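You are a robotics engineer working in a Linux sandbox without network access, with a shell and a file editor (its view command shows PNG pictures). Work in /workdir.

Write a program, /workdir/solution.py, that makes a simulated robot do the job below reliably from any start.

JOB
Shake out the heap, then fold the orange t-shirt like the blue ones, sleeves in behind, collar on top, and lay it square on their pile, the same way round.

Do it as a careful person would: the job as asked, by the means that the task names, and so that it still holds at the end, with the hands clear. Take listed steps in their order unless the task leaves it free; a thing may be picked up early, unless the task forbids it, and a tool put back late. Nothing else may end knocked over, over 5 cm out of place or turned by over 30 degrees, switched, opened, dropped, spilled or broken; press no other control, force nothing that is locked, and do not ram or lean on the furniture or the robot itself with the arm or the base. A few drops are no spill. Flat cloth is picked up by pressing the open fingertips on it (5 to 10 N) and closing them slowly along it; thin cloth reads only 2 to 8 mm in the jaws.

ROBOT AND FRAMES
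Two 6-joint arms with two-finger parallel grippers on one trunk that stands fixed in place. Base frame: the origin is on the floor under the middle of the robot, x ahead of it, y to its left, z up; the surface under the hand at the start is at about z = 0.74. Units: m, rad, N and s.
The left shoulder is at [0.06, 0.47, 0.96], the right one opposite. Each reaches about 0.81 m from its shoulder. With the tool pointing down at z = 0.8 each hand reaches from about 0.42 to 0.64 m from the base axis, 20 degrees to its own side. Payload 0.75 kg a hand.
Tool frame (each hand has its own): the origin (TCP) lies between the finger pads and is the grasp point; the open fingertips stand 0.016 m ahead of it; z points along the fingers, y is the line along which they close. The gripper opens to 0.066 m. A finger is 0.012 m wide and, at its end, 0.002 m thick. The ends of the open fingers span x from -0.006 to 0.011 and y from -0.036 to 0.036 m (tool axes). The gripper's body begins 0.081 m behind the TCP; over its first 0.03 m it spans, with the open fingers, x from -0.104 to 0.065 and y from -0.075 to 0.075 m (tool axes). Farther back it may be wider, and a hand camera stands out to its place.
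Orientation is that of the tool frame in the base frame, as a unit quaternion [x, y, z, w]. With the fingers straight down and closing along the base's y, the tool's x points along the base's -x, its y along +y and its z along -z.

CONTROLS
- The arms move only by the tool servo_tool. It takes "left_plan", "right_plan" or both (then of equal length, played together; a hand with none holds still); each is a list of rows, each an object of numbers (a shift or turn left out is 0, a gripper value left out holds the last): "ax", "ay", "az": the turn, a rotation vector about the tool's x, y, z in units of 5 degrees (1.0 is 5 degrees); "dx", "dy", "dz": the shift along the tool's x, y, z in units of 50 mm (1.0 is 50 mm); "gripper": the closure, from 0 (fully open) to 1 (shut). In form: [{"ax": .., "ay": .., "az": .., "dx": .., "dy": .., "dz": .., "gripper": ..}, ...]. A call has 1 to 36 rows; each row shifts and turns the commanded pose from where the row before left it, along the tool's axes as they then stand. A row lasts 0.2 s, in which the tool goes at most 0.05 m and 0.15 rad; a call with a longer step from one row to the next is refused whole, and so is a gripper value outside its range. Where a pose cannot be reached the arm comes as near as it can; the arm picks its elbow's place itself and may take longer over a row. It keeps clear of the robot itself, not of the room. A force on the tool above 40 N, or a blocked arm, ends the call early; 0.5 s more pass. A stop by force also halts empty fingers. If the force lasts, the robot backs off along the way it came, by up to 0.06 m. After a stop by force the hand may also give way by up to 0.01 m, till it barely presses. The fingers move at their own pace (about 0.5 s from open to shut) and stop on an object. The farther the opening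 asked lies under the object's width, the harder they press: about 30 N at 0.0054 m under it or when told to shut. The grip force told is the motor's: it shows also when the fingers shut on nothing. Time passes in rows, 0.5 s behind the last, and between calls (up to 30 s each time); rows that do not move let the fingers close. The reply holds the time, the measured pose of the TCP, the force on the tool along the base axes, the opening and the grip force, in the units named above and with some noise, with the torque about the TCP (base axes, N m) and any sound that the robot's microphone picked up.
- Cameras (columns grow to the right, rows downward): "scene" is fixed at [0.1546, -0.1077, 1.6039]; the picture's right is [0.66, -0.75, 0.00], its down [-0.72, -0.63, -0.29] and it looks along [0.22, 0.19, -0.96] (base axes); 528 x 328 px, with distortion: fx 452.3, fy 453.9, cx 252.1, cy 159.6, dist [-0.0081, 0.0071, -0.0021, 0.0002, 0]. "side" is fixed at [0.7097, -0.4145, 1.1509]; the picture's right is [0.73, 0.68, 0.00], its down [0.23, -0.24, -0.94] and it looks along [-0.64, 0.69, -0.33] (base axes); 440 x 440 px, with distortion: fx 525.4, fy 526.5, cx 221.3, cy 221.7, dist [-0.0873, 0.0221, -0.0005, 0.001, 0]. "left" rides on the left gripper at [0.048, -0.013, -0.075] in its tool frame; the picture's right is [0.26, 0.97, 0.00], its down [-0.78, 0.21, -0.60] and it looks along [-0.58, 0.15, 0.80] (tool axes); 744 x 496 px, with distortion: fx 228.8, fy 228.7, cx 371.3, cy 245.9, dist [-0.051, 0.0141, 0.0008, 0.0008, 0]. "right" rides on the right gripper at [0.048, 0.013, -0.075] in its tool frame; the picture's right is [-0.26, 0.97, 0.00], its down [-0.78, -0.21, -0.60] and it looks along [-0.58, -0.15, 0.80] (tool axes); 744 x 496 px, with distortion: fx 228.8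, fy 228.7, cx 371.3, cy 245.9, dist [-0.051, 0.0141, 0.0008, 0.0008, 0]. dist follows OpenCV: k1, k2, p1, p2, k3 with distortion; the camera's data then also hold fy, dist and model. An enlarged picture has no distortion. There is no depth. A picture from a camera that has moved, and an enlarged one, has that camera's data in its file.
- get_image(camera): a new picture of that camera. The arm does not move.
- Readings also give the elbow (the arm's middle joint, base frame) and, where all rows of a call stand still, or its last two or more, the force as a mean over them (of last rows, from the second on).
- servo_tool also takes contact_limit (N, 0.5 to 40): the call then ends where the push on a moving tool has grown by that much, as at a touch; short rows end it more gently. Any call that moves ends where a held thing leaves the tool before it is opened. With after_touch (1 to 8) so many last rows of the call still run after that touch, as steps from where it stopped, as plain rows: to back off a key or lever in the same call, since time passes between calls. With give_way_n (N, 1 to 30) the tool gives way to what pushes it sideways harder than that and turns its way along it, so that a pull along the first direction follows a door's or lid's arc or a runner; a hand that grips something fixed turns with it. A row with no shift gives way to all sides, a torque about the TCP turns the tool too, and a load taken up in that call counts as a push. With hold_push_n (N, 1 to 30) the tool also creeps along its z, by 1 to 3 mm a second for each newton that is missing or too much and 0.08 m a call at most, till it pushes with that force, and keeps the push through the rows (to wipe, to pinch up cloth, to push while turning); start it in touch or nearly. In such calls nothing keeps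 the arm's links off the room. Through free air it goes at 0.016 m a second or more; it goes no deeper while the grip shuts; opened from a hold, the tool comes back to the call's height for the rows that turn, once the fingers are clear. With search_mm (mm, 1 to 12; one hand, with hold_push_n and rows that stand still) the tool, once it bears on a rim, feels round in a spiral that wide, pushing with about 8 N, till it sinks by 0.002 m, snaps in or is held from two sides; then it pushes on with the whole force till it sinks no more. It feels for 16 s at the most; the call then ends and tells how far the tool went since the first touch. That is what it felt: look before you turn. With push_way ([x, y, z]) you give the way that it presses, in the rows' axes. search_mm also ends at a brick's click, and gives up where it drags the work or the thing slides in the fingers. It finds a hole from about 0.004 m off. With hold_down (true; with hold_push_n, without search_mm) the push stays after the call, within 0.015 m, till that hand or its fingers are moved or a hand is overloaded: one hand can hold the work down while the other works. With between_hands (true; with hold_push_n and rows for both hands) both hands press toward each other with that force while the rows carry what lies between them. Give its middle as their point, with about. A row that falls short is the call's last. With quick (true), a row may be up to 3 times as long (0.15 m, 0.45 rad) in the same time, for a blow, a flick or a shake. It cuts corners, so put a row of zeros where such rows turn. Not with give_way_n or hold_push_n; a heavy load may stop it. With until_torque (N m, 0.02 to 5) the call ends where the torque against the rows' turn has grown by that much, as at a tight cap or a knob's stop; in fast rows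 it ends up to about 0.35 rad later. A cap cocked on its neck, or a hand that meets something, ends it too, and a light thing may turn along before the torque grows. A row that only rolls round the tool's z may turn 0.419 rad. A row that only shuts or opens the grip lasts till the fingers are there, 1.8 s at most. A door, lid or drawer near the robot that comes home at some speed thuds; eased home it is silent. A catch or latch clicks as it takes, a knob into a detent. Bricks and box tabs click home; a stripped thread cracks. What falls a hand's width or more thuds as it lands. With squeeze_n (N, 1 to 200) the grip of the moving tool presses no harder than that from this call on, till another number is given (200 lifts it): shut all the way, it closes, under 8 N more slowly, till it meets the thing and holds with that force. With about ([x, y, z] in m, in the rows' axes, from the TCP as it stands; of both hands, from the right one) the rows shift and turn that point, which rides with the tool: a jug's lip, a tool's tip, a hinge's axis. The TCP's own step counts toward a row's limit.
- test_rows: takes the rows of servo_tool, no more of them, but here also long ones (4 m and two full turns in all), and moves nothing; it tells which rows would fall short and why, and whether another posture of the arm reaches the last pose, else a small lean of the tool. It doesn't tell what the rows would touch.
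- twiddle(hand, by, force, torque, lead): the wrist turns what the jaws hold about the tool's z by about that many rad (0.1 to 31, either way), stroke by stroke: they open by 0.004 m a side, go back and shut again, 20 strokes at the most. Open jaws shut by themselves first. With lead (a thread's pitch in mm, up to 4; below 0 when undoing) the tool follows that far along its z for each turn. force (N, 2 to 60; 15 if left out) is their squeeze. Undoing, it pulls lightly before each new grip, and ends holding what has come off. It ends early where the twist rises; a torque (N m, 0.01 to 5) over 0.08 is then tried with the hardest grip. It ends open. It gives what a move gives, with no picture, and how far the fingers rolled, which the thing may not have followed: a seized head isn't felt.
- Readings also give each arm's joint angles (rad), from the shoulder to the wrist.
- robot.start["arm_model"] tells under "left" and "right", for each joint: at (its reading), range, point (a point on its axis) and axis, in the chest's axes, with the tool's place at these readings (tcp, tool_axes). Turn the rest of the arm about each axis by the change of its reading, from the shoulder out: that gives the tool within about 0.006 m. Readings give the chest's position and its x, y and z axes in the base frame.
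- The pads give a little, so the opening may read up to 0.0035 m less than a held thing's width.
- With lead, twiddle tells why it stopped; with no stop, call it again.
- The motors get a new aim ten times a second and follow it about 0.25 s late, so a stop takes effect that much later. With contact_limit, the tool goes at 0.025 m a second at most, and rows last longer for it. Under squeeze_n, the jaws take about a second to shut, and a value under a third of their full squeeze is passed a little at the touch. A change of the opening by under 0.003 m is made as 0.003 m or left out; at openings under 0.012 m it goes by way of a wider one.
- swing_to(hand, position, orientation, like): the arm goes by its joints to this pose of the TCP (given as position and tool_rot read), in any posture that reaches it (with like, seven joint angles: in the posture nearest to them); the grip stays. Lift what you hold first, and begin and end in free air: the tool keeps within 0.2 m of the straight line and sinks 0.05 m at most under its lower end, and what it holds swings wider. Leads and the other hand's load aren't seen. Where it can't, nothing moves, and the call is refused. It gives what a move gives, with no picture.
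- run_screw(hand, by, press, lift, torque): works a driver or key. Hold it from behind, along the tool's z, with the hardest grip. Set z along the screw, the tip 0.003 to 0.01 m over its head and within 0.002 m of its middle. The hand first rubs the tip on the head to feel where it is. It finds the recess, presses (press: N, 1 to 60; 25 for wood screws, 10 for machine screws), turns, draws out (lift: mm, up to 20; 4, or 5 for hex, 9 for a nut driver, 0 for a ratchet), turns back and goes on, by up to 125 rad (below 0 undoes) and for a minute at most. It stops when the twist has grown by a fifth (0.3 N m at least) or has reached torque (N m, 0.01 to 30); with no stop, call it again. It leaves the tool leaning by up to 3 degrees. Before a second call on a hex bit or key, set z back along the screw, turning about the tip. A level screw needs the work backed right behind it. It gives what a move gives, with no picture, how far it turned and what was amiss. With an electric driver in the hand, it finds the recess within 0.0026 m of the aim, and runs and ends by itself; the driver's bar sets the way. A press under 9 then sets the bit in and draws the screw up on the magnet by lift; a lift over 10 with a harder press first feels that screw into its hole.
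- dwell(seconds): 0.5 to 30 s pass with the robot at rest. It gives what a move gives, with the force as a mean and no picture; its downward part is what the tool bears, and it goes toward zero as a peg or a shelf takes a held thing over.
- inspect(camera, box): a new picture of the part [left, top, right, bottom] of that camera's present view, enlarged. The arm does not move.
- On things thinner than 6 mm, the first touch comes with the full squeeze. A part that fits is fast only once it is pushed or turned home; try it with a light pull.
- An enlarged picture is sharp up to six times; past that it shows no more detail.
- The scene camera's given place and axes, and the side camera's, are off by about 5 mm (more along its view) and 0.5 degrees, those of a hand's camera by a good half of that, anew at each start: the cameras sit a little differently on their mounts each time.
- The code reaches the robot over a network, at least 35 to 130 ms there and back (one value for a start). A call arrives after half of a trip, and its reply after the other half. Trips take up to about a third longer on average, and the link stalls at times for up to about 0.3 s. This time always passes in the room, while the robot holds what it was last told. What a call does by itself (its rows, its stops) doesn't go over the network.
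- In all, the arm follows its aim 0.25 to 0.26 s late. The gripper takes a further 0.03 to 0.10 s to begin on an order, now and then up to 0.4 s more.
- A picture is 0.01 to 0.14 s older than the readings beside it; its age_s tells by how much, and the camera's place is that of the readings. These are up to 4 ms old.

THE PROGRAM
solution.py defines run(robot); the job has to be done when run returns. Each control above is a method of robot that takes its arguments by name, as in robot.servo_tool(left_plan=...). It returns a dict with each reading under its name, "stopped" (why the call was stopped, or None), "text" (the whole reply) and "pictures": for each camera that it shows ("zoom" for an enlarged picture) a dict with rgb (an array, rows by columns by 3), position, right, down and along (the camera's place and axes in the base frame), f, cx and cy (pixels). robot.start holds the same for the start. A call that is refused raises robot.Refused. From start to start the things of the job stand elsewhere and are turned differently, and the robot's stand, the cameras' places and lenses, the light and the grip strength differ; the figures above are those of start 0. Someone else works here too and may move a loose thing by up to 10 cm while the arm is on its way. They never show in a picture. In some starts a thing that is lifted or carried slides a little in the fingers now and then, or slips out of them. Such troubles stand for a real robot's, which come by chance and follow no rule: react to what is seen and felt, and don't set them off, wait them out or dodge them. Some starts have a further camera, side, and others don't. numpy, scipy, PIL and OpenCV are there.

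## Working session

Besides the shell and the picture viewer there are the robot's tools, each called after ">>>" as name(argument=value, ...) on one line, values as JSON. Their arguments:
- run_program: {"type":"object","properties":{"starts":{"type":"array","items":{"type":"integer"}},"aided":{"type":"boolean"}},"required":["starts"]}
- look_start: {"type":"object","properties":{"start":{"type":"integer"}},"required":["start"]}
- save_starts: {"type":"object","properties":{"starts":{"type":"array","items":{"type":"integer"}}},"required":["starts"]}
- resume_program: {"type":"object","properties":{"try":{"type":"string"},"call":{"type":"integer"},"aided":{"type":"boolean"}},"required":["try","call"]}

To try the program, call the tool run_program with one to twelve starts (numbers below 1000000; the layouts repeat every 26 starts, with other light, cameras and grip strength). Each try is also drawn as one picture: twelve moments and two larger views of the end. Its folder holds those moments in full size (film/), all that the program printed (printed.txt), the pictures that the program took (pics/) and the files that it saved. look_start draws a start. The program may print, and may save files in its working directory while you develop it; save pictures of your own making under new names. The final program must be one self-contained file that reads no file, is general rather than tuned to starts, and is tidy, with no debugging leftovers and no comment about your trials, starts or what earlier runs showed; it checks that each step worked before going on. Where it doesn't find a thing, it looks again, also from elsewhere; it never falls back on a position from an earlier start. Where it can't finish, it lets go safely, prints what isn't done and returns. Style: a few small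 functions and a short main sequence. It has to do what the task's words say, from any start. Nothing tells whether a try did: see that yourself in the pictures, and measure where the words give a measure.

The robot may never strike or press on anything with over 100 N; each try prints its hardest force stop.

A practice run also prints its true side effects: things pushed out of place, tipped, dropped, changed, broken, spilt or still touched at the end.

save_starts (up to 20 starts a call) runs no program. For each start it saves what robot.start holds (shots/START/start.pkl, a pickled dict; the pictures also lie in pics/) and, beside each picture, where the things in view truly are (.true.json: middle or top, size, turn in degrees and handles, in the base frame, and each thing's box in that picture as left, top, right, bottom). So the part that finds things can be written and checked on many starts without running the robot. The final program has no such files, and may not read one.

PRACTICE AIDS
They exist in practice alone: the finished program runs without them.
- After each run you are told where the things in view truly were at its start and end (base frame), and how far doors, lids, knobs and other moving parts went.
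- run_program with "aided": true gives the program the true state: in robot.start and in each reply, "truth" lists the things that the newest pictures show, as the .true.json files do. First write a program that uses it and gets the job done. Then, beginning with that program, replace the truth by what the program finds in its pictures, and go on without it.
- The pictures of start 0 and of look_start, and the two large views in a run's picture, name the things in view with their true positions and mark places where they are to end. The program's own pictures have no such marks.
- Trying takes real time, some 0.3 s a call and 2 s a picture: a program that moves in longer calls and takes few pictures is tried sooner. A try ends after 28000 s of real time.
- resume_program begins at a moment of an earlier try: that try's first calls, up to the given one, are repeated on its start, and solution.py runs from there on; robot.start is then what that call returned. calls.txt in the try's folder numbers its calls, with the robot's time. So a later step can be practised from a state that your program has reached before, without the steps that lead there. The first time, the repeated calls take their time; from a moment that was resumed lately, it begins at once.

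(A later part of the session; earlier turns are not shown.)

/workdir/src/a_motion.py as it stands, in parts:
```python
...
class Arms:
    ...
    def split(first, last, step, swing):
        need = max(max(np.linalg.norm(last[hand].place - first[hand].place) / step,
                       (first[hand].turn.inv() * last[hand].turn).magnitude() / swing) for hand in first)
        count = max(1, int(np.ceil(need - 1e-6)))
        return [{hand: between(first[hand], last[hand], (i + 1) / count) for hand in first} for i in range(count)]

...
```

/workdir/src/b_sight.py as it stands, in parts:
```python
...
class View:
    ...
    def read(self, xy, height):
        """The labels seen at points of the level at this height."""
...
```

View /workdir/t.png

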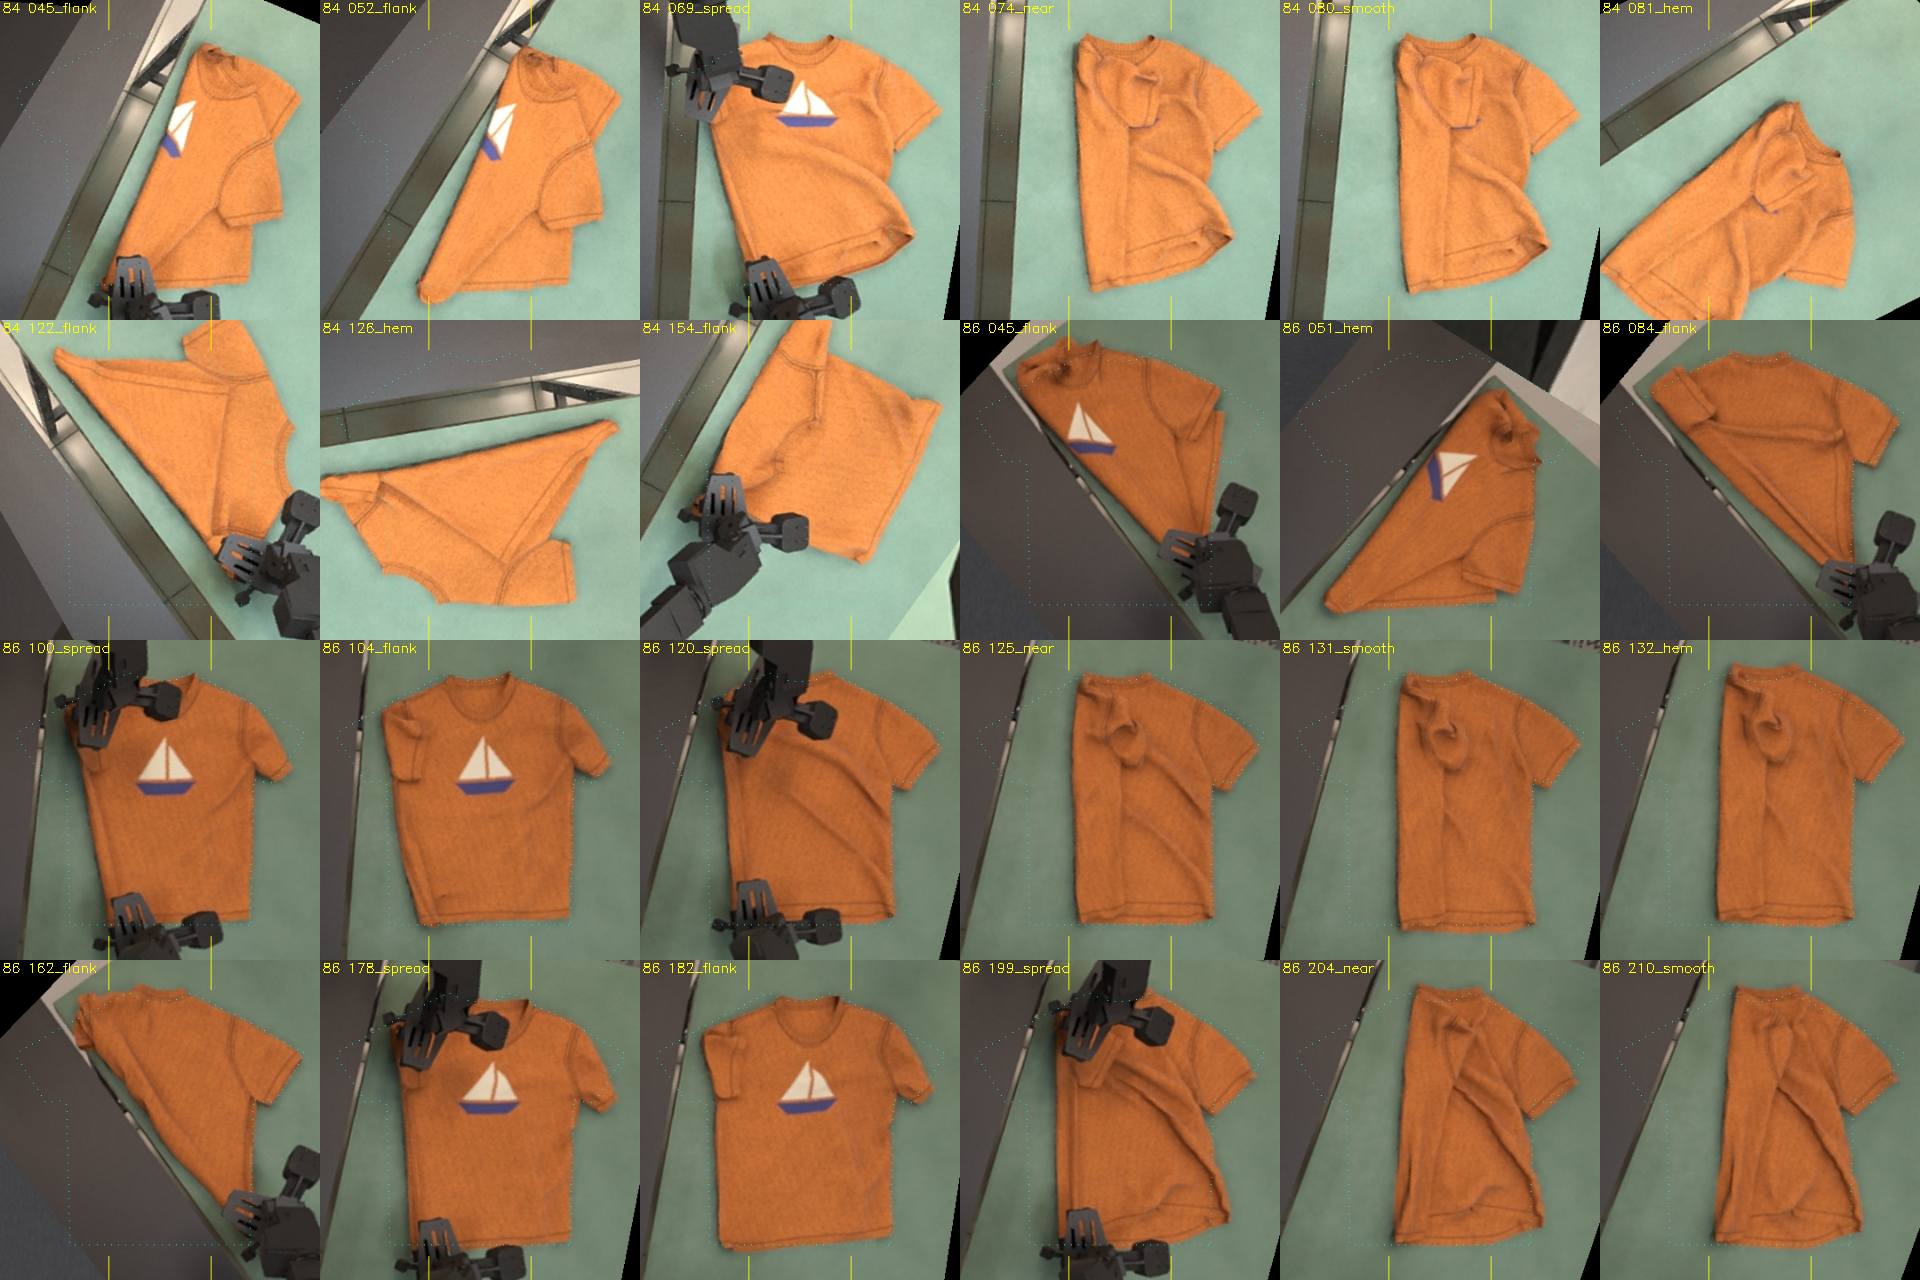

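```bash
cd /workdir; sed -n '/^STEP fold_across/,/^STEP stack/p' runs/066_start85/log.txt | cut -c1-230 | head -30;  sed -n '/^STEP clear_pile 141/,/^STEP shake_out 240/p' runs/066_start85/log.txt | cut -c1-170 | head -150; ls runs/066_start85/pics | grep -c png
```

```text
STEP fold_across 92 t=133
93 [retire<survey] t=134.8 l:[0.444, 0.363, 1.145] e=[4, 3, -5] o=65.9 F=[-4.7, 0.0, -4.3] r:[0.443, -0.362, 1.141] e=[3, -3, -9] o=65.9 F=[-0.5, 0.2, -3.1] 
  survey: area 0.074 print False blind -1 cam {'left': [1.6, 1.6, 1.6], 'right': [-4.4, 0.3, 1.3]} real 943
strip [0.499, -0.048, 178.631, 0.19, 0.449, 0.863]
97 [pinch<fold_across] t=137.4 l:[0.328, 0.029, 0.89] e=[-4, 1, 0] o=49.9 F=[-6.3, 8.7, -0.6] r:[0.323, -0.121, 0.895] e=[-5, -3, 5] o=49.9 F=[-5.1, -5.8, -1.0] 
98 [pinch<fold_across] t=138.5 l:[0.332, 0.022, 0.813] e=[1, -3, 8] o=49.9 F=[0.5, -1.1, 1.9] r:[0.33, -0.112, 0.814] e=[2, 2, 9] o=49.9 F=[0.6, 2.0, 2.9] 
  edge shift left -5 0 spot [0.331 0.031] lean 8 off 8
  edge shift right -13 0 spot [ 0.328 -0.121] lean 8 off 8
101 [pinch<fold_across] t=140.2 l:[0.334, 0.022, 0.763] e=[4, 7, 14] o=51.2 F=[-15.0, 26.1, 23.5] r:[0.329, -0.107, 0.762] e=[3, -10, 14] o=50.6 F=[-10.6, -21.2, 27.1] 
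102 [pinch<fold_across] t=141.0 l:[0.335, 0.025, 0.762] e=[5, 10, 5] o=39.4 F=[3.1, -2.5, 1.5] r:[0.33, -0.106, 0.762] e=[4, -8, 4] o=44.5 F=[2.3, 4.3, 1.5] !! stopped in row 1 (right hand): the force on the tool passed its limit 
103 [pinch<fold_across] t=142.0 l:[0.335, 0.025, 0.763] e=[0, 0, 1] o=2.6 F=[-0.2, 1.2, 2.2] r:[0.33, -0.106, 0.763] e=[0, 0, 1] o=3.8 F=[2.9, 2.8, 2.5] 
gap 0.171
104 [fold_across<persist] t=147.6 l:[0.452, 0.039, 0.854] e=[-5, -3, 4] o=2.6 F=[-8.0, 4.1, 3.5] r:[0.448, -0.129, 0.851] e=[-5, 0, 1] o=3.2 F=[-6.7, -1.1, 3.4] 
106 [fold_across<persist] t=149.5 l:[0.571, 0.036, 0.772] e=[-2, -3, 2] o=2.6 F=[-11.5, 6.5, 5.4] r:[0.566, -0.131, 0.773] e=[-3, 0, 3] o=3.2 F=[-8.9, -3.4, 6.1] 
107 [slip_out<fold_across] t=151.3 l:[0.564, 0.082, 0.768] e=[-4, -4, -10] o=25.9 F=[11.6, -6.2, -5.7] r:[0.558, -0.175, 0.768] e=[-4, 3, -11] o=25.9 F=[10.3, 4.6, -5.4] 
108 [rise<slip_out] t=152.2 l:[0.564, 0.082, 0.846] e=[-4, -4, -12] o=26.2 F=[12.0, -6.0, -4.5] r:[0.558, -0.179, 0.845] e=[-3, -1, -14] o=25.9 F=[10.2, 3.3, -5.5] 
STEP stack 108 t=152
STEP clear_pile 141 t=184
142 [look_down_on<true_look] t=185.9 r:[0.474, -0.492, 1.099] e=[-2, -1, -3] o=65.9 F=[-10.8, 0.9, -5.2] 
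143 [look_down_on<true_look] t=186.7 r:[0.475, -0.493, 1.1] e=[-2, -1, -2] o=65.9 F=[-10.5, 1.3, -6.3] 
STEP shake_out 144 t=187
145 [retire<survey] t=188.4 r:[0.439, -0.365, 1.147] e=[-1, -5, -3] o=65.9 F=[-7.2, -0.1, -5.3] 
  survey: area 0.049 print False blind 0 cam {'left': [3.6, 0.5, 5.0], 'right': [-6.2, -5.9, 8.9]} real 1184
order ['left', 'right', 'left'] [0. 1.]
  survey: area 0.049 print False blind 0 cam {'left': [2.7, 0.5, 8.2], 'right': [-6.2, -5.9, 8.9]} real 1187
152 [pinch<take_tip] t=191.5 r:[0.68, -0.323, 0.872] e=[-6, 0, -6] o=40.0 F=[-14.9, -2.0, 0.3] 
153 [pinch<take_tip] t=192.7 r:[0.688, -0.315, 0.792] e=[-6, -2, -5] o=40.0 F=[-15.0, -1.8, 2.4] 
  edge shift right 36 9 spot [ 0.7  -0.29] lean 30 off 40
155 [pinch<take_tip] t=194.4 r:[0.686, -0.307, 0.77] e=[7, -3, 21] o=40.0 F=[-10.1, -2.9, 15.1] 
156 [pinch<take_tip] t=196.0 r:[0.686, -0.302, 0.77] e=[7, 2, 15] o=6.7 F=[-6.3, -0.4, 11.5] 
157 [rise<bring_over] t=197.7 r:[0.671, -0.306, 0.829] e=[-8, -2, -26] o=2.9 F=[0.4, -1.0, -6.1] 
158 [bring_over<take_far_corners] t=203.5 r:[0.418, 0.095, 0.793] e=[0, -5, 3] o=2.9 F=[-6.3, -9.8, 4.0] 
159 [let_go<bring_over] t=204.4 r:[0.418, 0.096, 0.79] e=[1, -4, 0] o=32.6 F=[-9.5, -16.6, 3.0] 
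160 [let_go<bring_over] t=205.6 r:[0.41, 0.081, 0.862] e=[1, -5, -14] o=32.6 F=[11.0, 16.2, -1.4] 
161 [retire<bring_over] t=207.6 r:[0.441, -0.364, 1.142] e=[1, -5, -8] o=65.9 F=[-6.1, -0.9, -3.7] 
  survey: area 0.029 print False blind 0 cam {'left': [2.7, 0.5, 8.2], 'right': [-6.2, -5.9, 8.9]} real 1324
163 [pinch<take_tip] t=209.5 l:[0.356, 0.083, 0.887] e=[-4, 2, 1] o=40.0 F=[-6.3, 7.7, -0.4] 
164 [pinch<take_tip] t=210.7 l:[0.36, 0.076, 0.807] e=[0, -5, 6] o=40.0 F=[0.1, -0.9, 2.4] 
  edge shift left 5 -23 spot [0.36  0.095] lean 0 off 0
166 [pinch<take_tip] t=212.4 l:[0.385, 0.08, 0.769] e=[3, -12, 23] o=39.4 F=[-6.7, 7.3, 20.1] 
167 [pinch<take_tip] t=214.0 l:[0.385, 0.077, 0.769] e=[2, -14, 15] o=6.4 F=[1.1, -6.7, 9.3] 
168 [rise<hang_out] t=215.7 l:[0.377, 0.093, 0.842] e=[-6, 1, -12] o=3.5 F=[0.8, -0.2, -5.0] 
169 [hang_out<take_far_corners] t=218.9 l:[0.425, 0.034, 1.358] e=[-3, 4, -2] o=2.9 F=[-4.9, 4.4, -6.1] 
170 [shake<hang_out] t=222.0 l:[0.426, 0.035, 1.361] e=[-2, 5, 1] o=2.9 F=[-8.0, 9.8, -12.1] 
171 [hang_out<take_far_corners] t=226.7 l:[0.553, 0.259, 0.979] e=[-5, -1, -1] o=2.6 F=[-9.8, 2.1, -2.3] 
  NO: the shirt is not where it should be
TROUBLE the shirt is not where it should be
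173 [release<let_go_safely] t=233.2 l:[0.457, 0.122, 0.84] e=[0, 2, 0] o=2.6 F=[5.1, -3.5, 1.1] 
174 [let_go<release] t=234.4 l:[0.456, 0.122, 0.838] e=[-2, 2, -2] o=65.9 F=[4.7, -5.2, 1.2] 
175 [let_go<release] t=235.6 l:[0.455, 0.123, 0.916] e=[-3, 3, -14] o=65.9 F=[1.3, -1.3, -3.4] 
176 [retire<release] t=237.1 l:[0.441, 0.364, 1.14] e=[1, 4, -10] o=65.9 F=[-0.4, 1.1, -3.2] 
STEP clear_pile 176 t=237
177 [look_down_on<true_look] t=238.5 r:[0.474, -0.493, 1.096] e=[-3, -2, -6] o=65.9 F=[-10.3, 0.4, -5.7] 
178 [look_down_on<true_look] t=239.3 r:[0.474, -0.494, 1.097] e=[-2, -2, -5] o=65.9 F=[-10.3, 0.6, -5.9] 
STEP shake_out 179 t=239
180 [retire<survey] t=241.1 r:[0.44, -0.365, 1.147] e=[0, -5, -3] o=65.9 F=[-6.8, -0.3, -5.4] 
  survey: area 0.040 print False blind 0 cam {'left': [7.3, -13.0, -7.3], 'right': [-6.2, -5.9, 8.9]} real 1496
order ['left', 'right', 'left'] [0. 1.]
  survey: area 0.042 print False blind 0 cam {'left': [9.4, -13.6, -7.2], 'right': [-6.2, -5.9, 8.9]} real 1499
185 [pinch<take_tip] t=243.4 l:[0.589, 0.247, 0.886] e=[-3, -2, -1] o=40.0 F=[-16.0, 6.9, -1.6] 
186 [pinch<take_tip] t=244.6 l:[0.593, 0.245, 0.803] e=[1, -4, 2] o=40.0 F=[2.2, 0.7, 1.8] 
188 [let_go<take_tip] t=245.8 l:[0.593, 0.245, 0.801] e=[1, -4, 0] o=33.0 F=[-5.0, 2.1, 1.7] 
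189 [let_go<take_tip] t=246.9 l:[0.588, 0.247, 0.871] e=[-5, -1, -20] o=33.0 F=[0.6, -0.8, -3.8] 
190 [retire<take_tip] t=248.7 l:[0.441, 0.365, 1.136] e=[1, 5, -14] o=65.9 F=[0.9, -1.7, -3.3] 
  survey: area 0.042 print False blind 0 cam {'left': [9.4, -13.6, -7.2], 'right': [-4.6, -2.2, 4.7]} real 1510
194 [pinch<take_tip] t=250.7 l:[0.584, 0.251, 0.884] e=[-4, 0, -3] o=40.0 F=[-13.0, 6.5, -0.8] 
195 [pinch<take_tip] t=251.9 l:[0.589, 0.249, 0.804] e=[1, -2, 2] o=40.0 F=[0.9, -0.5, 2.3] 
197 [let_go<take_tip] t=253.0 l:[0.588, 0.25, 0.8] e=[1, -1, -1] o=33.0 F=[3.8, -0.8, 2.0] 
198 [let_go<take_tip] t=254.2 l:[0.585, 0.252, 0.872] e=[-3, 1, -19] o=33.0 F=[0.2, -0.2, -3.4] 
199 [retire<take_tip] t=255.8 l:[0.443, 0.364, 1.137] e=[3, 4, -13] o=65.9 F=[-0.7, -0.4, -3.4] 
  survey: area 0.041 print False blind 0 cam {'left': [9.4, -13.6, -7.2], 'right': [-4.6, -2.2, 4.7]} real 1521
202 [pinch<take_tip] t=257.6 l:[0.589, 0.25, 0.885] e=[-1, 1, -1] o=40.0 F=[-13.0, 6.5, -1.7] 
203 [pinch<take_tip] t=258.8 l:[0.591, 0.248, 0.805] e=[1, -1, 4] o=40.0 F=[1.9, -0.1, 3.4] 
205 [let_go<take_tip] t=259.9 l:[0.59, 0.248, 0.801] e=[0, 0, 0] o=33.0 F=[-11.9, 6.1, 1.0] 
206 [let_go<take_tip] t=261.1 l:[0.588, 0.25, 0.872] e=[-2, 1, -19] o=33.0 F=[-0.1, -0.4, -4.3] 
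TROUBLE the left hand gets no hold of the shirt
207 [let_go<release] t=262.1 l:[0.588, 0.25, 0.873] e=[-2, 1, -18] o=65.9 F=[8.4, -3.1, -2.5] 
208 [let_go<release] t=263.2 l:[0.589, 0.25, 0.965] e=[-1, 2, -16] o=65.9 F=[2.4, -1.3, -3.5] 
209 [retire<release] t=264.8 l:[0.446, 0.36, 1.14] e=[6, 0, -10] o=65.9 F=[-0.4, 0.3, -3.0] 
STEP shake_out 209 t=265
  survey: area 0.042 print False blind 0 cam {'left': [9.4, -13.6, -7.2], 'right': [-4.6, -2.3, 4.9]} real 1531
order ['left', 'right', 'left'] [0. 1.]
  survey: area 0.042 print False blind 0 cam {'left': [9.4, -13.6, -7.2], 'right': [-4.7, -2.3, 4.9]} real 1535
216 [pinch<take_tip] t=267.6 l:[0.59, 0.251, 0.886] e=[-2, 2, 0] o=40.0 F=[-15.0, 6.8, -1.4] 
217 [pinch<take_tip] t=268.8 l:[0.593, 0.249, 0.804] e=[1, 0, 3] o=40.0 F=[0.4, 0.2, 2.5] 
219 [let_go<take_tip] t=269.7 l:[0.593, 0.25, 0.8] e=[0, 1, -1] o=33.0 F=[4.1, -1.4, 2.0] 
220 [let_go<take_tip] t=270.9 l:[0.589, 0.251, 0.873] e=[-3, 3, -18] o=33.0 F=[0.1, 0.5, -4.1] 
221 [retire<take_tip] t=272.5 l:[0.444, 0.366, 1.136] e=[4, 6, -13] o=65.9 F=[0.3, -0.4, -3.4] 
  survey: area 0.041 print False blind 0 cam {'left': [9.4, -13.6, -7.2], 'right': [-4.7, -2.3, 4.9]} real 1544
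224 [pinch<take_tip] t=274.4 l:[0.586, 0.253, 0.883] e=[-2, 5, -3] o=40.0 F=[-15.1, 6.3, -0.9] 
225 [pinch<take_tip] t=275.5 l:[0.589, 0.251, 0.805] e=[1, 2, 4] o=40.0 F=[2.6, 0.0, 2.5] 
227 [let_go<take_tip] t=276.7 l:[0.588, 0.251, 0.801] e=[0, 3, 0] o=33.0 F=[-9.4, 4.5, 2.3] 
228 [let_go<take_tip] t=277.8 l:[0.586, 0.253, 0.873] e=[-2, 4, -18] o=33.0 F=[0.9, 0.3, -4.1] 
229 [retire<take_tip] t=279.5 l:[0.445, 0.362, 1.137] e=[5, 2, -13] o=65.9 F=[-0.6, -0.1, -3.2] 
  survey: area 0.042 print False blind 0 cam {'left': [9.4, -13.6, -7.2], 'right': [-4.6, -2.6, 5.0]} real 1555
233 [pinch<take_tip] t=281.6 l:[0.588, 0.252, 0.881] e=[1, 1, -5] o=40.0 F=[-16.2, 6.6, -1.4] 
234 [pinch<take_tip] t=282.8 l:[0.591, 0.249, 0.803] e=[3, -2, 2] o=40.0 F=[1.8, 0.8, 2.6] 
236 [let_go<take_tip] t=283.9 l:[0.59, 0.249, 0.802] e=[2, -2, 1] o=33.0 F=[-2.8, 2.5, 2.2] 
237 [let_go<take_tip] t=285.1 l:[0.584, 0.252, 0.872] e=[-3, 1, -19] o=33.0 F=[1.7, 0.3, -4.1] 
TROUBLE the left hand gets no hold of the shirt
238 [let_go<release] t=286.1 l:[0.584, 0.252, 0.873] e=[-3, 1, -18] o=65.9 F=[6.9, -1.7, -3.6] 
239 [let_go<release] t=287.2 l:[0.588, 0.251, 0.965] e=[0, 0, -16] o=65.9 F=[0.5, -0.3, -4.7] 
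240 [retire<release] t=288.9 l:[0.444, 0.363, 1.142] e=[4, 3, -8] o=65.9 F=[2.9, -0.7, -2.1] 
STEP shake_out 240 t=289
106
```

```bash
cd /workdir; python3 - <<'E'
import cv2,glob,numpy as np
fs=sorted(glob.glob('/workdir/runs/066_start85/snap_*.png'))
ims=[]
for f in fs:
    im=cv2.resize(cv2.imread(f),(320,320)); cv2.putText(im,f.split('/')[-1][5:-4],(2,12),0,.45,(0,255,255)); ims.append(im)
ps=sorted(glob.glob('/workdir/runs/066_start85/pics/*.png'))
print([p.split('/')[-1] for p in ps])
for f in ps[-42:][:15]:
    im=cv2.resize(cv2.imread(f),(320,320)); cv2.putText(im,f.split('/')[-1][:-4],(2,12),0,.45,(0,255,255)); ims.append(im)
while len(ims)%6: ims.append(ims[0]*0)
cv2.imwrite('/workdir/t.png',np.vstack([np.hstack(ims[i:i+6]) for i in range(0,len(ims),6)]))
E
```

```text
['000_left.png', '000_right.png', '000_scene.png', '000_side.png', '002_scene.png', '003_scene.png', '004_scene.png', '007_left.png', '016_scene.png', '019_right.png', '032_scene.png', '035_left.png', '053_scene.png', '054_left.png', '057_left.png', '074_scene.png', '080_scene.png', '081_right.png', '088_scene.png', '089_right.png', '092_left.png', '093_right.png', '097_scene.png', '103_scene.png', '111_scene.png', '112_right.png', '113_left.png', '116_left.png', '117_right.png', '123_scene.png', '129_scene.png', '130_right.png', '131_left.png', '132_scene.png', '135_right.png', '138_right.png', '141_right.png', '145_right.png', '148_right.png', '152_right.png', '161_right.png', '166_right.png', '168_scene.png', '169_right.png', '170_left.png', '171_scene.png', '172_right.png', '173_left.png', '176_right.png', '185_scene.png', '188_left.png', '196_scene.png', '204_right.png', '206_scene.png', '207_left.png', '208_scene.png', '209_left.png', '212_left.png', '216_scene.png', '217_left.png', '218_right.png',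 '221_left.png', '225_scene.png', '226_left.png', '229_left.png', '235_scene.png', '236_left.png', '237_right.png', '238_scene.png', '239_left.png', '240_right.png', '243_left.png', '247_scene.png', '248_left.png', '251_left.png', '255_scene.png', '256_left.png', '257_right.png', '260_left.png', '266_scene.png', '267_left.png', '268_scene.png', '269_left.png', '270_right.png', '273_left.png', '277_scene.png', '278_left.png', '281_left.png', '285_scene.png', '286_left.png', '287_right.png', '290_left.png', '296_scene.png', '297_left.png', '298_right.png', '299_scene.png', '300_left.png', '301_right.png', '304_left.png', '308_scene.png', '309_left.png', '310_right.png', '313_left.png', '317_scene.png', '318_left.png', '321_left.png']
```

View /workdir/t.png

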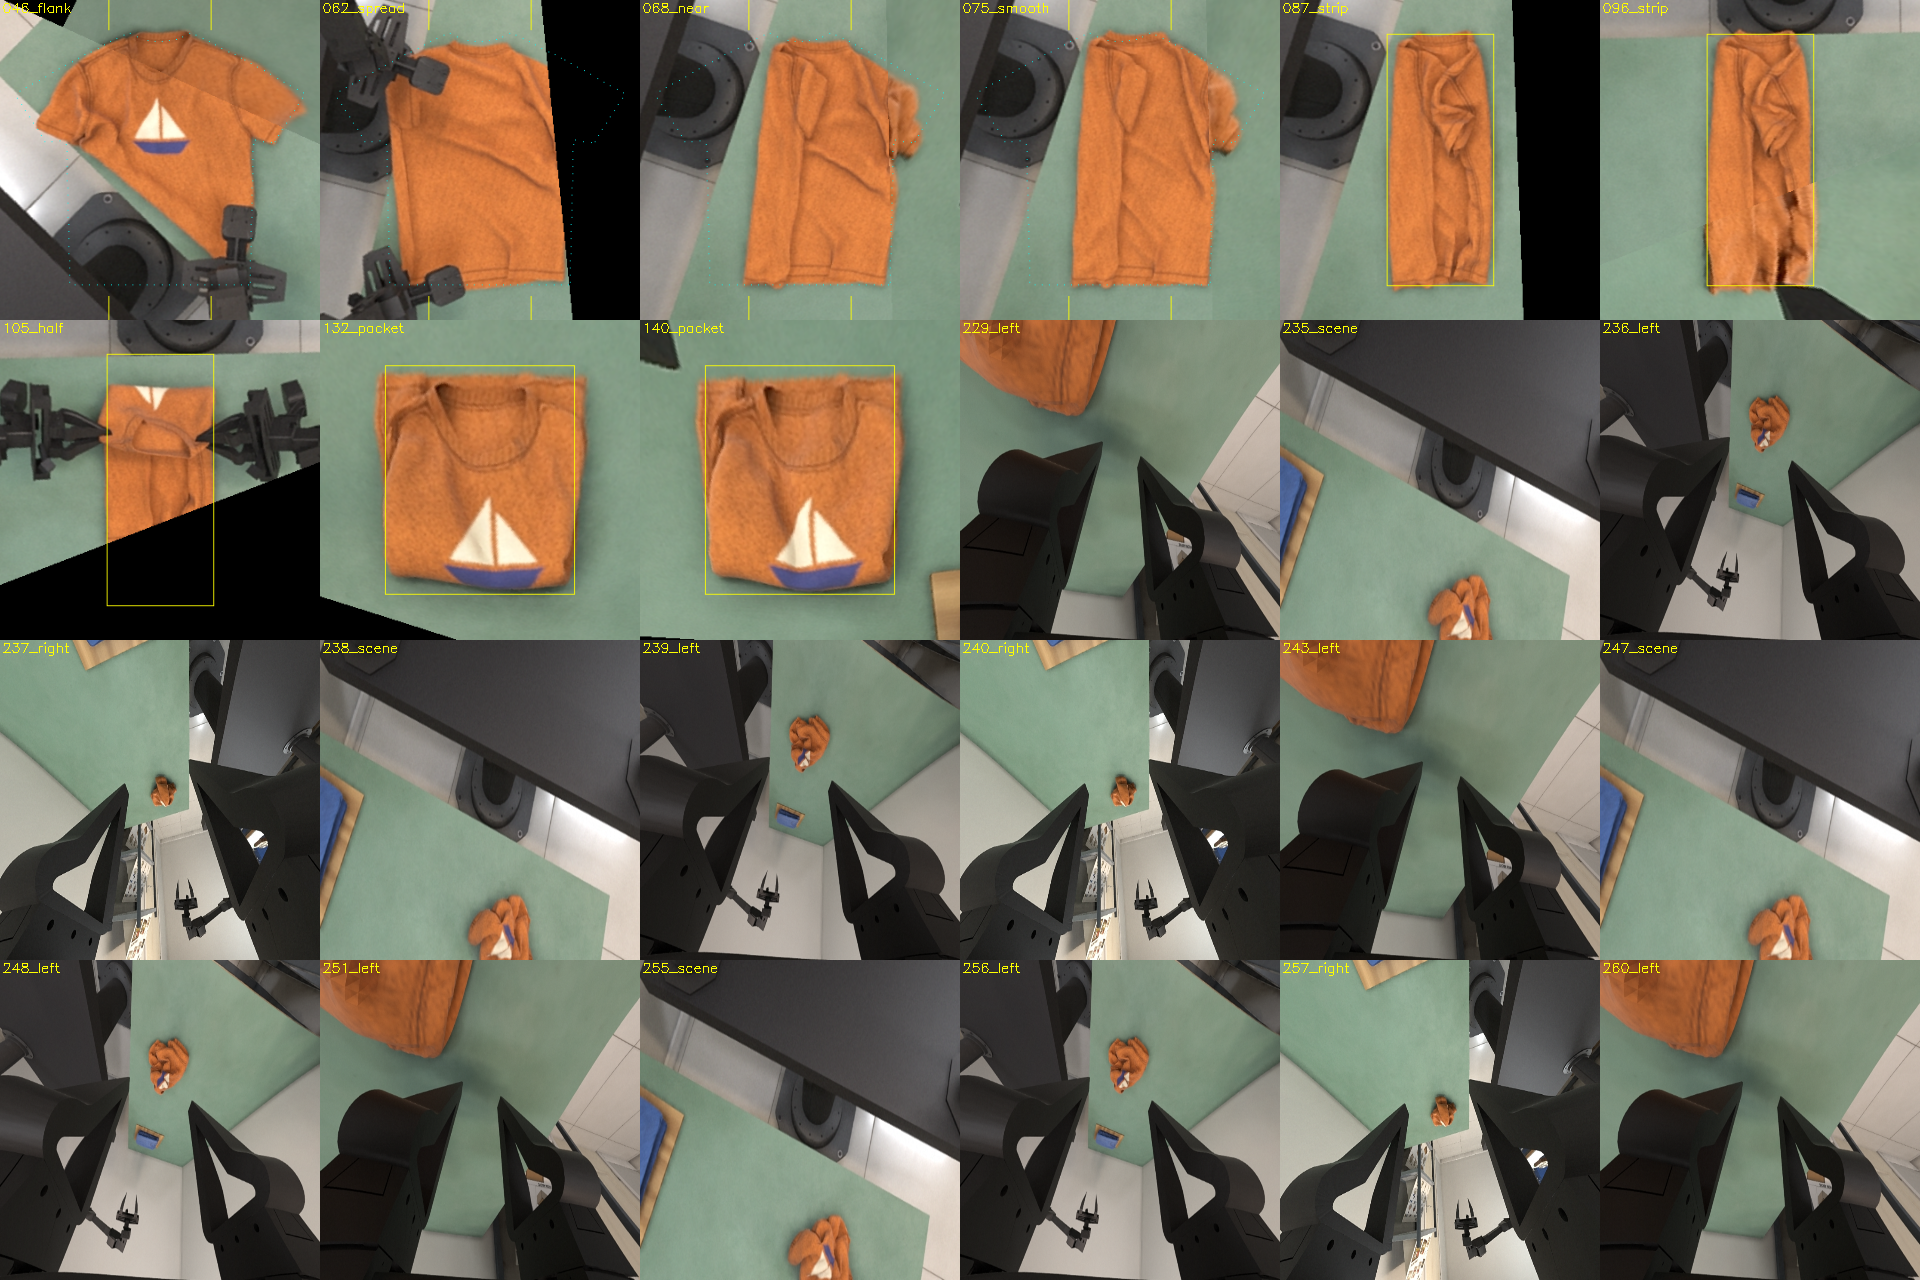

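```bash
cd /workdir; python3 - <<'E'
import glob,re,numpy as np
for d in sorted(glob.glob('runs/06[2-6]_start*')):
    try: L=open(d+'/log.txt').read().split('\n')
    except: continue
    idx=[i for i,l in enumerate(L) if '[pinch<fold_across]' in l]
    if not idx: continue
    ls=[L[i] for i in idx][:5]
    out=[]
    for l in ls[1:]:
        m=re.findall(r'([lr]):\[([^\]]*)\] e=\[([^\]]*)\] o=([\d.]+) F=\[([^\]]*)\]',l)
        out.append(' '.join(f"z{float(p.split(',')[2])*1000-740:.0f} e{e.replace(' ','').split(',')[1]},{e.replace(' ','').split(',')[2]} o{o} F{float(F.split(',')[2]):.0f}/{np.linalg.norm(eval('['+F+']')):.0f}" for h,p,e,o,F in m)+(' !!' if '!!' in l else ''))
    pk=[l for l in L if l.startswith('packet')][:1]
    print(d[5:].replace('start',''),' | '.join(out[:3]), pk[0].split(',')[3:5] if pk else '')
E
```

```text
062_52 z73 e-4,8 o50.0 F4/4 z74 e4,9 o50.0 F4/4 | z20 e0,11 o51.0 F12/19 z18 e-4,10 o51.3 F20/25 | z19 e-2,5 o29.9 F2/2 z18 e-5,2 o43.5 F-0/1 !! 
062_53 z72 e0,7 o49.7 F3/4 z72 e0,7 o50.0 F3/4 | z19 e4,9 o50.8 F16/26 z20 e0,9 o50.2 F13/14 | z19 e-1,2 o4.3 F2/8 z19 e3,4 o4.1 F2/4 
062_55 z73 e1,8 o50.0 F3/4 z72 e7,6 o50.0 F4/4 | z21 e6,12 o51.6 F18/27 z19 e4,9 o50.4 F12/13 | z20 e1,5 o4.8 F3/6 z19 e4,3 o3.2 F-0/2 
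062_59 z73 e1,8 o49.9 F3/3 z73 e2,8 o50.1 F3/3 | z23 e6,14 o51.0 F23/37 z22 e-5,13 o50.1 F24/32 | z23 e5,5 o4.0 F8/14 z24 e-4,6 o4.4 F8/15 
062_61 z68 e-2,3 o49.8 F2/2 z73 e1,7 o50.1 F2/3 | z19 e0,7 o50.7 F14/21 z21 e-2,12 o51.5 F24/30 | z18 e-2,1 o6.2 F3/6 z21 e3,3 o5.0 F3/4 
062_62 z70 e1,5 o50.0 F3/3 z75 e3,9 o49.5 F3/3 | z16 e4,4 o50.2 F8/13 z19 e-2,12 o50.6 F18/24 | z16 e2,-1 o4.0 F0/1 z20 e3,5 o3.8 F3/3 
062_63 z74 e-2,9 o50.0 F4/4 z72 e1,6 o50.0 F2/2 | z19 e2,11 o51.0 F11/20 z20 e-2,9 o50.8 F16/19 | z18 e-3,6 o4.6 F3/3 z21 e2,4 o4.6 F3/3 
065_64 z74 e0,9 o50.0 F3/4 z70 e-3,5 o50.0 F3/3 | z17 e4,9 o50.4 F8/14 z22 e-5,10 o50.6 F19/21 | z16 e2,3 o4.0 F1/5 z22 e-2,3 o3.8 F3/3 [' 0.201', ' 0.227']
065_65 z71 e-4,5 o50.0 F3/4 z71 e1,6 o50.0 F3/3 | z18 e-1,6 o50.8 F12/18 z18 e-5,7 o50.4 F15/19 | z17 e-3,1 o3.8 F1/1 z18 e-2,1 o3.5 F1/1 [' 0.203', ' 0.22']
065_67 z72 e-3,7 o50.0 F3/4 z72 e3,7 o50.0 F3/3 | z21 e2,11 o51.3 F14/24 z20 e0,10 o50.5 F14/17 | z20 e4,4 o20.5 F0/1 z20 e3,4 o18.6 F1/2 !! [' 0.222', ' 0.22']
065_70 z72 e-4,7 o50.0 F4/4 z69 e1,4 o50.0 F3/3 | z21 e-2,11 o50.3 F16/19 z19 e-1,7 o50.4 F12/15 | z19 e-3,4 o4.1 F3/7 z18 e2,2 o4.6 F1/1 [' 0.193', ' 0.216']
065_72 z72 e-4,7 o49.9 F2/3 z72 e0,7 o49.9 F4/4 | z22 e-1,12 o50.8 F14/21 z19 e-2,9 o50.5 F17/20 | z22 e-4,6 o4.9 F3/5 z19 e0,2 o4.1 F3/4 [' 0.203', ' 0.218']
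065_73 z72 e-2,7 o49.7 F3/3 z71 e0,6 o49.7 F4/4 | z21 e2,11 o50.6 F16/23 z21 e-3,10 o50.2 F18/21 | z20 e-3,4 o4.0 F3/3 z21 e0,4 o4.0 F4/4 [' 0.19', ' 0.22']
065_74 z69 e-4,3 o50.0 F3/3 z72 e3,7 o49.5 F2/2 | z18 e2,7 o50.5 F9/17 z21 e-1,11 o50.3 F22/25 | z19 e-2,2 o3.5 F2/3 z22 e3,3 o4.0 F3/3 [' 0.205', ' 0.244']
066_77 z72 e-4,6 o49.6 F3/4 z73 e3,7 o49.8 F3/4 | z22 e3,11 o50.3 F18/29 z20 e-1,11 o49.9 F17/21 | z21 e1,4 o6.1 F5/10 z20 e-2,3 o4.6 F6/8 [' 0.182', ' 0.227']
066_78 z70 e-5,5 o50.1 F3/3 z71 e3,6 o49.8 F3/4 | z20 e3,8 o51.3 F15/24 z18 e0,7 o50.1 F11/13 | z20 e-1,2 o3.9 F4/6 z18 e0,2 o3.6 F4/7 [' 0.183', ' 0.229']
066_79 z76 e-1,11 o49.9 F3/3 z74 e0,9 o49.9 F2/3 | z20 e2,14 o51.0 F18/26 z19 e-4,11 o50.7 F22/27 | z19 e3,6 o44.2 F0/4 z18 e-7,2 o29.6 F1/1 !! [' 0.178', ' 0.219']
066_80 z75 e-1,10 o50.0 F2/3 z70 e-2,4 o49.8 F4/4 | z19 e4,12 o51.2 F15/23 z18 e-5,7 o50.3 F15/19 | z18 e0,5 o4.6 F5/6 z19 e-2,2 o3.6 F3/4 [' 0.19', ' 0.234']
066_81 z73 e-1,8 o49.9 F4/4 z75 e0,10 o49.5 F3/4 | z21 e5,12 o51.9 F21/30 z19 e-2,12 o50.4 F16/20 | z21 e-1,4 o4.0 F4/4 z19 e0,5 o3.5 F2/4 [' 0.199', ' 0.23']
066_82 z70 e-2,5 o50.0 F3/4 z71 e3,6 o50.0 F3/4 | z20 e2,8 o51.1 F14/22 z19 e2,8 o50.4 F14/17 | z19 e-2,1 o3.7 F3/4 z18 e4,1 o3.5 F2/2 [' 0.2', ' 0.222']
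066_83 z67 e-3,2 o50.2 F3/3 z74 e3,9 o50.2 F4/4 | z21 e3,9 o50.8 F19/25 z20 e1,12 o50.5 F18/21 | z20 e5,1 o34.3 F-2/2 z18 e-1,4 o29.4 F2/3 !! [' 0.206', ' 0.219']
066_85 z73 e-3,8 o49.9 F2/2 z74 e2,9 o49.9 F3/4 | z23 e7,14 o51.2 F24/38 z22 e-10,14 o50.6 F27/36 | z22 e10,5 o39.4 F2/4 z22 e-8,4 o44.5 F2/5 !! [' 0.215', ' 0.218']
066_87 z73 e-1,8 o49.9 F3/3 z74 e1,9 o49.9 F3/4 | z19 e4,10 o50.8 F15/24 z22 e0,14 o50.5 F21/23 | z18 e-2,3 o4.0 F3/4 z21 e2,6 o4.0 F2/3 [' 0.195', ' 0.219']
066_88 z69 e1,3 o50.0 F3/3 z74 e5,9 o50.0 F4/4 | z16 e7,4 o50.7 F10/17 z19 e2,11 o50.7 F14/17 | z17 e4,0 o3.4 F3/9 z19 e5,6 o3.7 F5/6 [' 0.194', ' 0.231']
```

```bash
cd /workdir; grep -h 'survey:' runs/06[3-6]_start*/log.txt | head -3; python3 - <<'E'
import glob,re,numpy as np
for d in sorted(glob.glob('runs/06[56]_start*')):
    L=[l for l in open(d+'/log.txt') if 'survey:' in l]
    seq={'left':[],'right':[]}
    for l in L[:14]:
        a=float(l.split('area ')[1].split()[0]); c=eval(l[l.index('{'):l.index('}')+1])
        for h in c:
            if any(c[h]) and (not seq[h] or seq[h][-1][1]!=c[h]): seq[h].append((a,c[h]))
    print(d[5:],*[h[0]+': '+' '.join(f"{a:.2f}{np.round(v).astype(int).tolist()}".replace(' ','') for a,v in seq[h][:7]) for h in seq])
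E
```

```text
  survey: area 0.043 print True blind 0 cam {'left': [0.0, 0.0, 0.0], 'right': [0.0, 0.0, 0.0]} real 743
  survey: area 0.043 print True blind 0 cam {'left': [0.0, 0.0, 0.0], 'right': [-3.4, -1.8, -1.3]} real 817
  survey: area 0.043 print True blind 0 cam {'left': [0.0, 0.0, 0.0], 'right': [-3.3, -1.8, -1.3]} real 875
065_start64 l: 0.07[-2,0,1] 0.03[-1,1,4] r: 
065_start65 l: 0.09[-3,-1,2] 0.07[-2,-2,1] r: 0.07[-1,-1,2]
065_start66 l: 0.08[-4,-1,5] 0.07[-4,-1,5] 0.07[-4,-1,4] 0.07[-4,-1,4] 0.07[-4,-1,4] r: 
065_start67 l: 0.10[4,-1,1] 0.10[4,-2,0] 0.07[4,-1,1] r: 0.10[-1,1,0] 0.07[-1,1,0] 0.04[-2,-2,3] 0.03[-1,1,1]
065_start68 l: 0.09[-2,-1,2] 0.07[-1,-2,1] 0.07[0,-1,2] 0.07[0,-1,2] 0.07[0,0,2] r: 0.03[1,-2,4] 0.03[1,-3,4] 0.03[1,-2,4] 0.04[1,1,0] 0.04[1,0,0] 0.04[1,1,0] 0.07[1,-1,2]
065_start70 l: 0.10[0,-1,2] r: 
065_start71 l: 0.08[-2,0,2] 0.11[-2,1,2] r: 
065_start72 l: 0.10[2,-1,0] 0.03[2,1,2] 0.03[2,1,3] 0.03[3,1,3] r: 0.03[-2,8,-10]
065_start73 l: 0.10[2,-2,1] r: 
065_start74 l: 0.10[-1,-2,1] r: 
065_start75 l: 0.08[1,-1,3] 0.08[0,-1,3] 0.09[0,0,3] 0.11[0,0,4] r: 0.09[1,0,-5] 0.09[1,0,-5]
065_start76 l: 0.08[2,-1,1] 0.08[1,-1,2] 0.08[1,-1,2] 0.08[0,-1,1] 0.08[1,-1,2] 0.04[2,3,5] 0.08[1,-1,1] r: 0.08[4,0,-1] 0.04[4,1,-2] 0.08[4,0,-1] 0.08[4,0,-1] 0.09[4,0,-1]
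066_start77 l: 0.08[3,-3,0] r: 
066_start78 l: 0.11[2,-1,0] r: 
066_start79 l: 0.10[-1,0,2] r: 
066_start80 l: 0.08[-1,1,2] r: 
066_start81 l: 0.10[-3,0,-1] 0.04[-2,1,0] r: 0.07[1,0,-2]
066_start82 l: 0.11[-2,0,1] r: 
066_start83 l: 0.10[2,0,2] r: 
066_start84 l: 0.08[6,-3,2] 0.08[6,-3,2] 0.09[6,-3,1] 0.10[6,-3,2] r: 0.08[4,-1,-3]
066_start85 l: 0.10[1,2,1] 0.07[2,2,2] 0.04[3,-3,-4] 0.05[4,0,5] 0.05[3,0,8] 0.04[7,-13,-7] 0.04[9,-14,-7] r: 0.10[-4,2,1] 0.10[-4,2,2] 0.07[-4,0,1] 0.04[-6,-6,9]
066_start86 l: 0.08[-4,4,1] 0.08[-3,4,1] 0.08[-4,4,1] 0.09[-3,4,1] 0.08[-4,3,1] r: 0.08[3,-2,-2]
066_start87 l: 0.08[0,-3,-3] r: 
066_start88 l: 0.07[-2,1,2] r: 
```

```bash
cd /workdir; python3 - <<'E'
import glob,re,cv2,numpy as np
ims=[]
for d in sorted(glob.glob('runs/06[2-6]_start*')):
    try: L=open(d+'/log.txt').read().split('\n')
    except: continue
    sp=sorted(glob.glob(d+'/snap_*_spread.png'))
    fl=sorted(glob.glob(d+'/snap_*_flank.png'))
    S=[l for l in L if l.startswith('spread')]
    for i,(l,f) in enumerate(list(zip(S,sp))[:6]):
        second=i>0 and 'True' in S[i-1]
        print(d[5:].replace('start',''),'2nd' if second else '   ',l[:120].replace('array',''))
        if second:
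            n=int(f.split('_')[-2]); pf=[x for x in fl if int(x.split('_')[-2])<n][-1]
            pair=[]
            for g in (pf,f):
                im=cv2.resize(cv2.imread(g),(250,250),interpolation=cv2.INTER_AREA); cv2.putText(im,d[5:].replace('start','')+g.split('/')[-1][4:-4],(2,12),0,.42,(0,255,255)); pair.append(im)
            ims.append(np.hstack(pair))
ims=ims[:24]
while len(ims)%4: ims.append(ims[0]*0)
cv2.imwrite('/workdir/t.png',np.vstack([np.hstack(ims[i:i+4]) for i in range(0,len(ims),4)]))
E
```

```text
062_52     spread [ 0.457 -0.253] 96 0.76 False
062_53     spread [ 0.491 -0.215] 111 0.7 False
062_54     spread [ 0.45  -0.249] 100 0.47 False
062_54     spread [ 0.466 -0.242] 108 0.36 True
062_54 2nd spread [ 0.486 -0.231] 112 0.51 FalseTraceback (most recent call last):
  File "<stdin>", line 13, in <module>
IndexError: list index out of range
```

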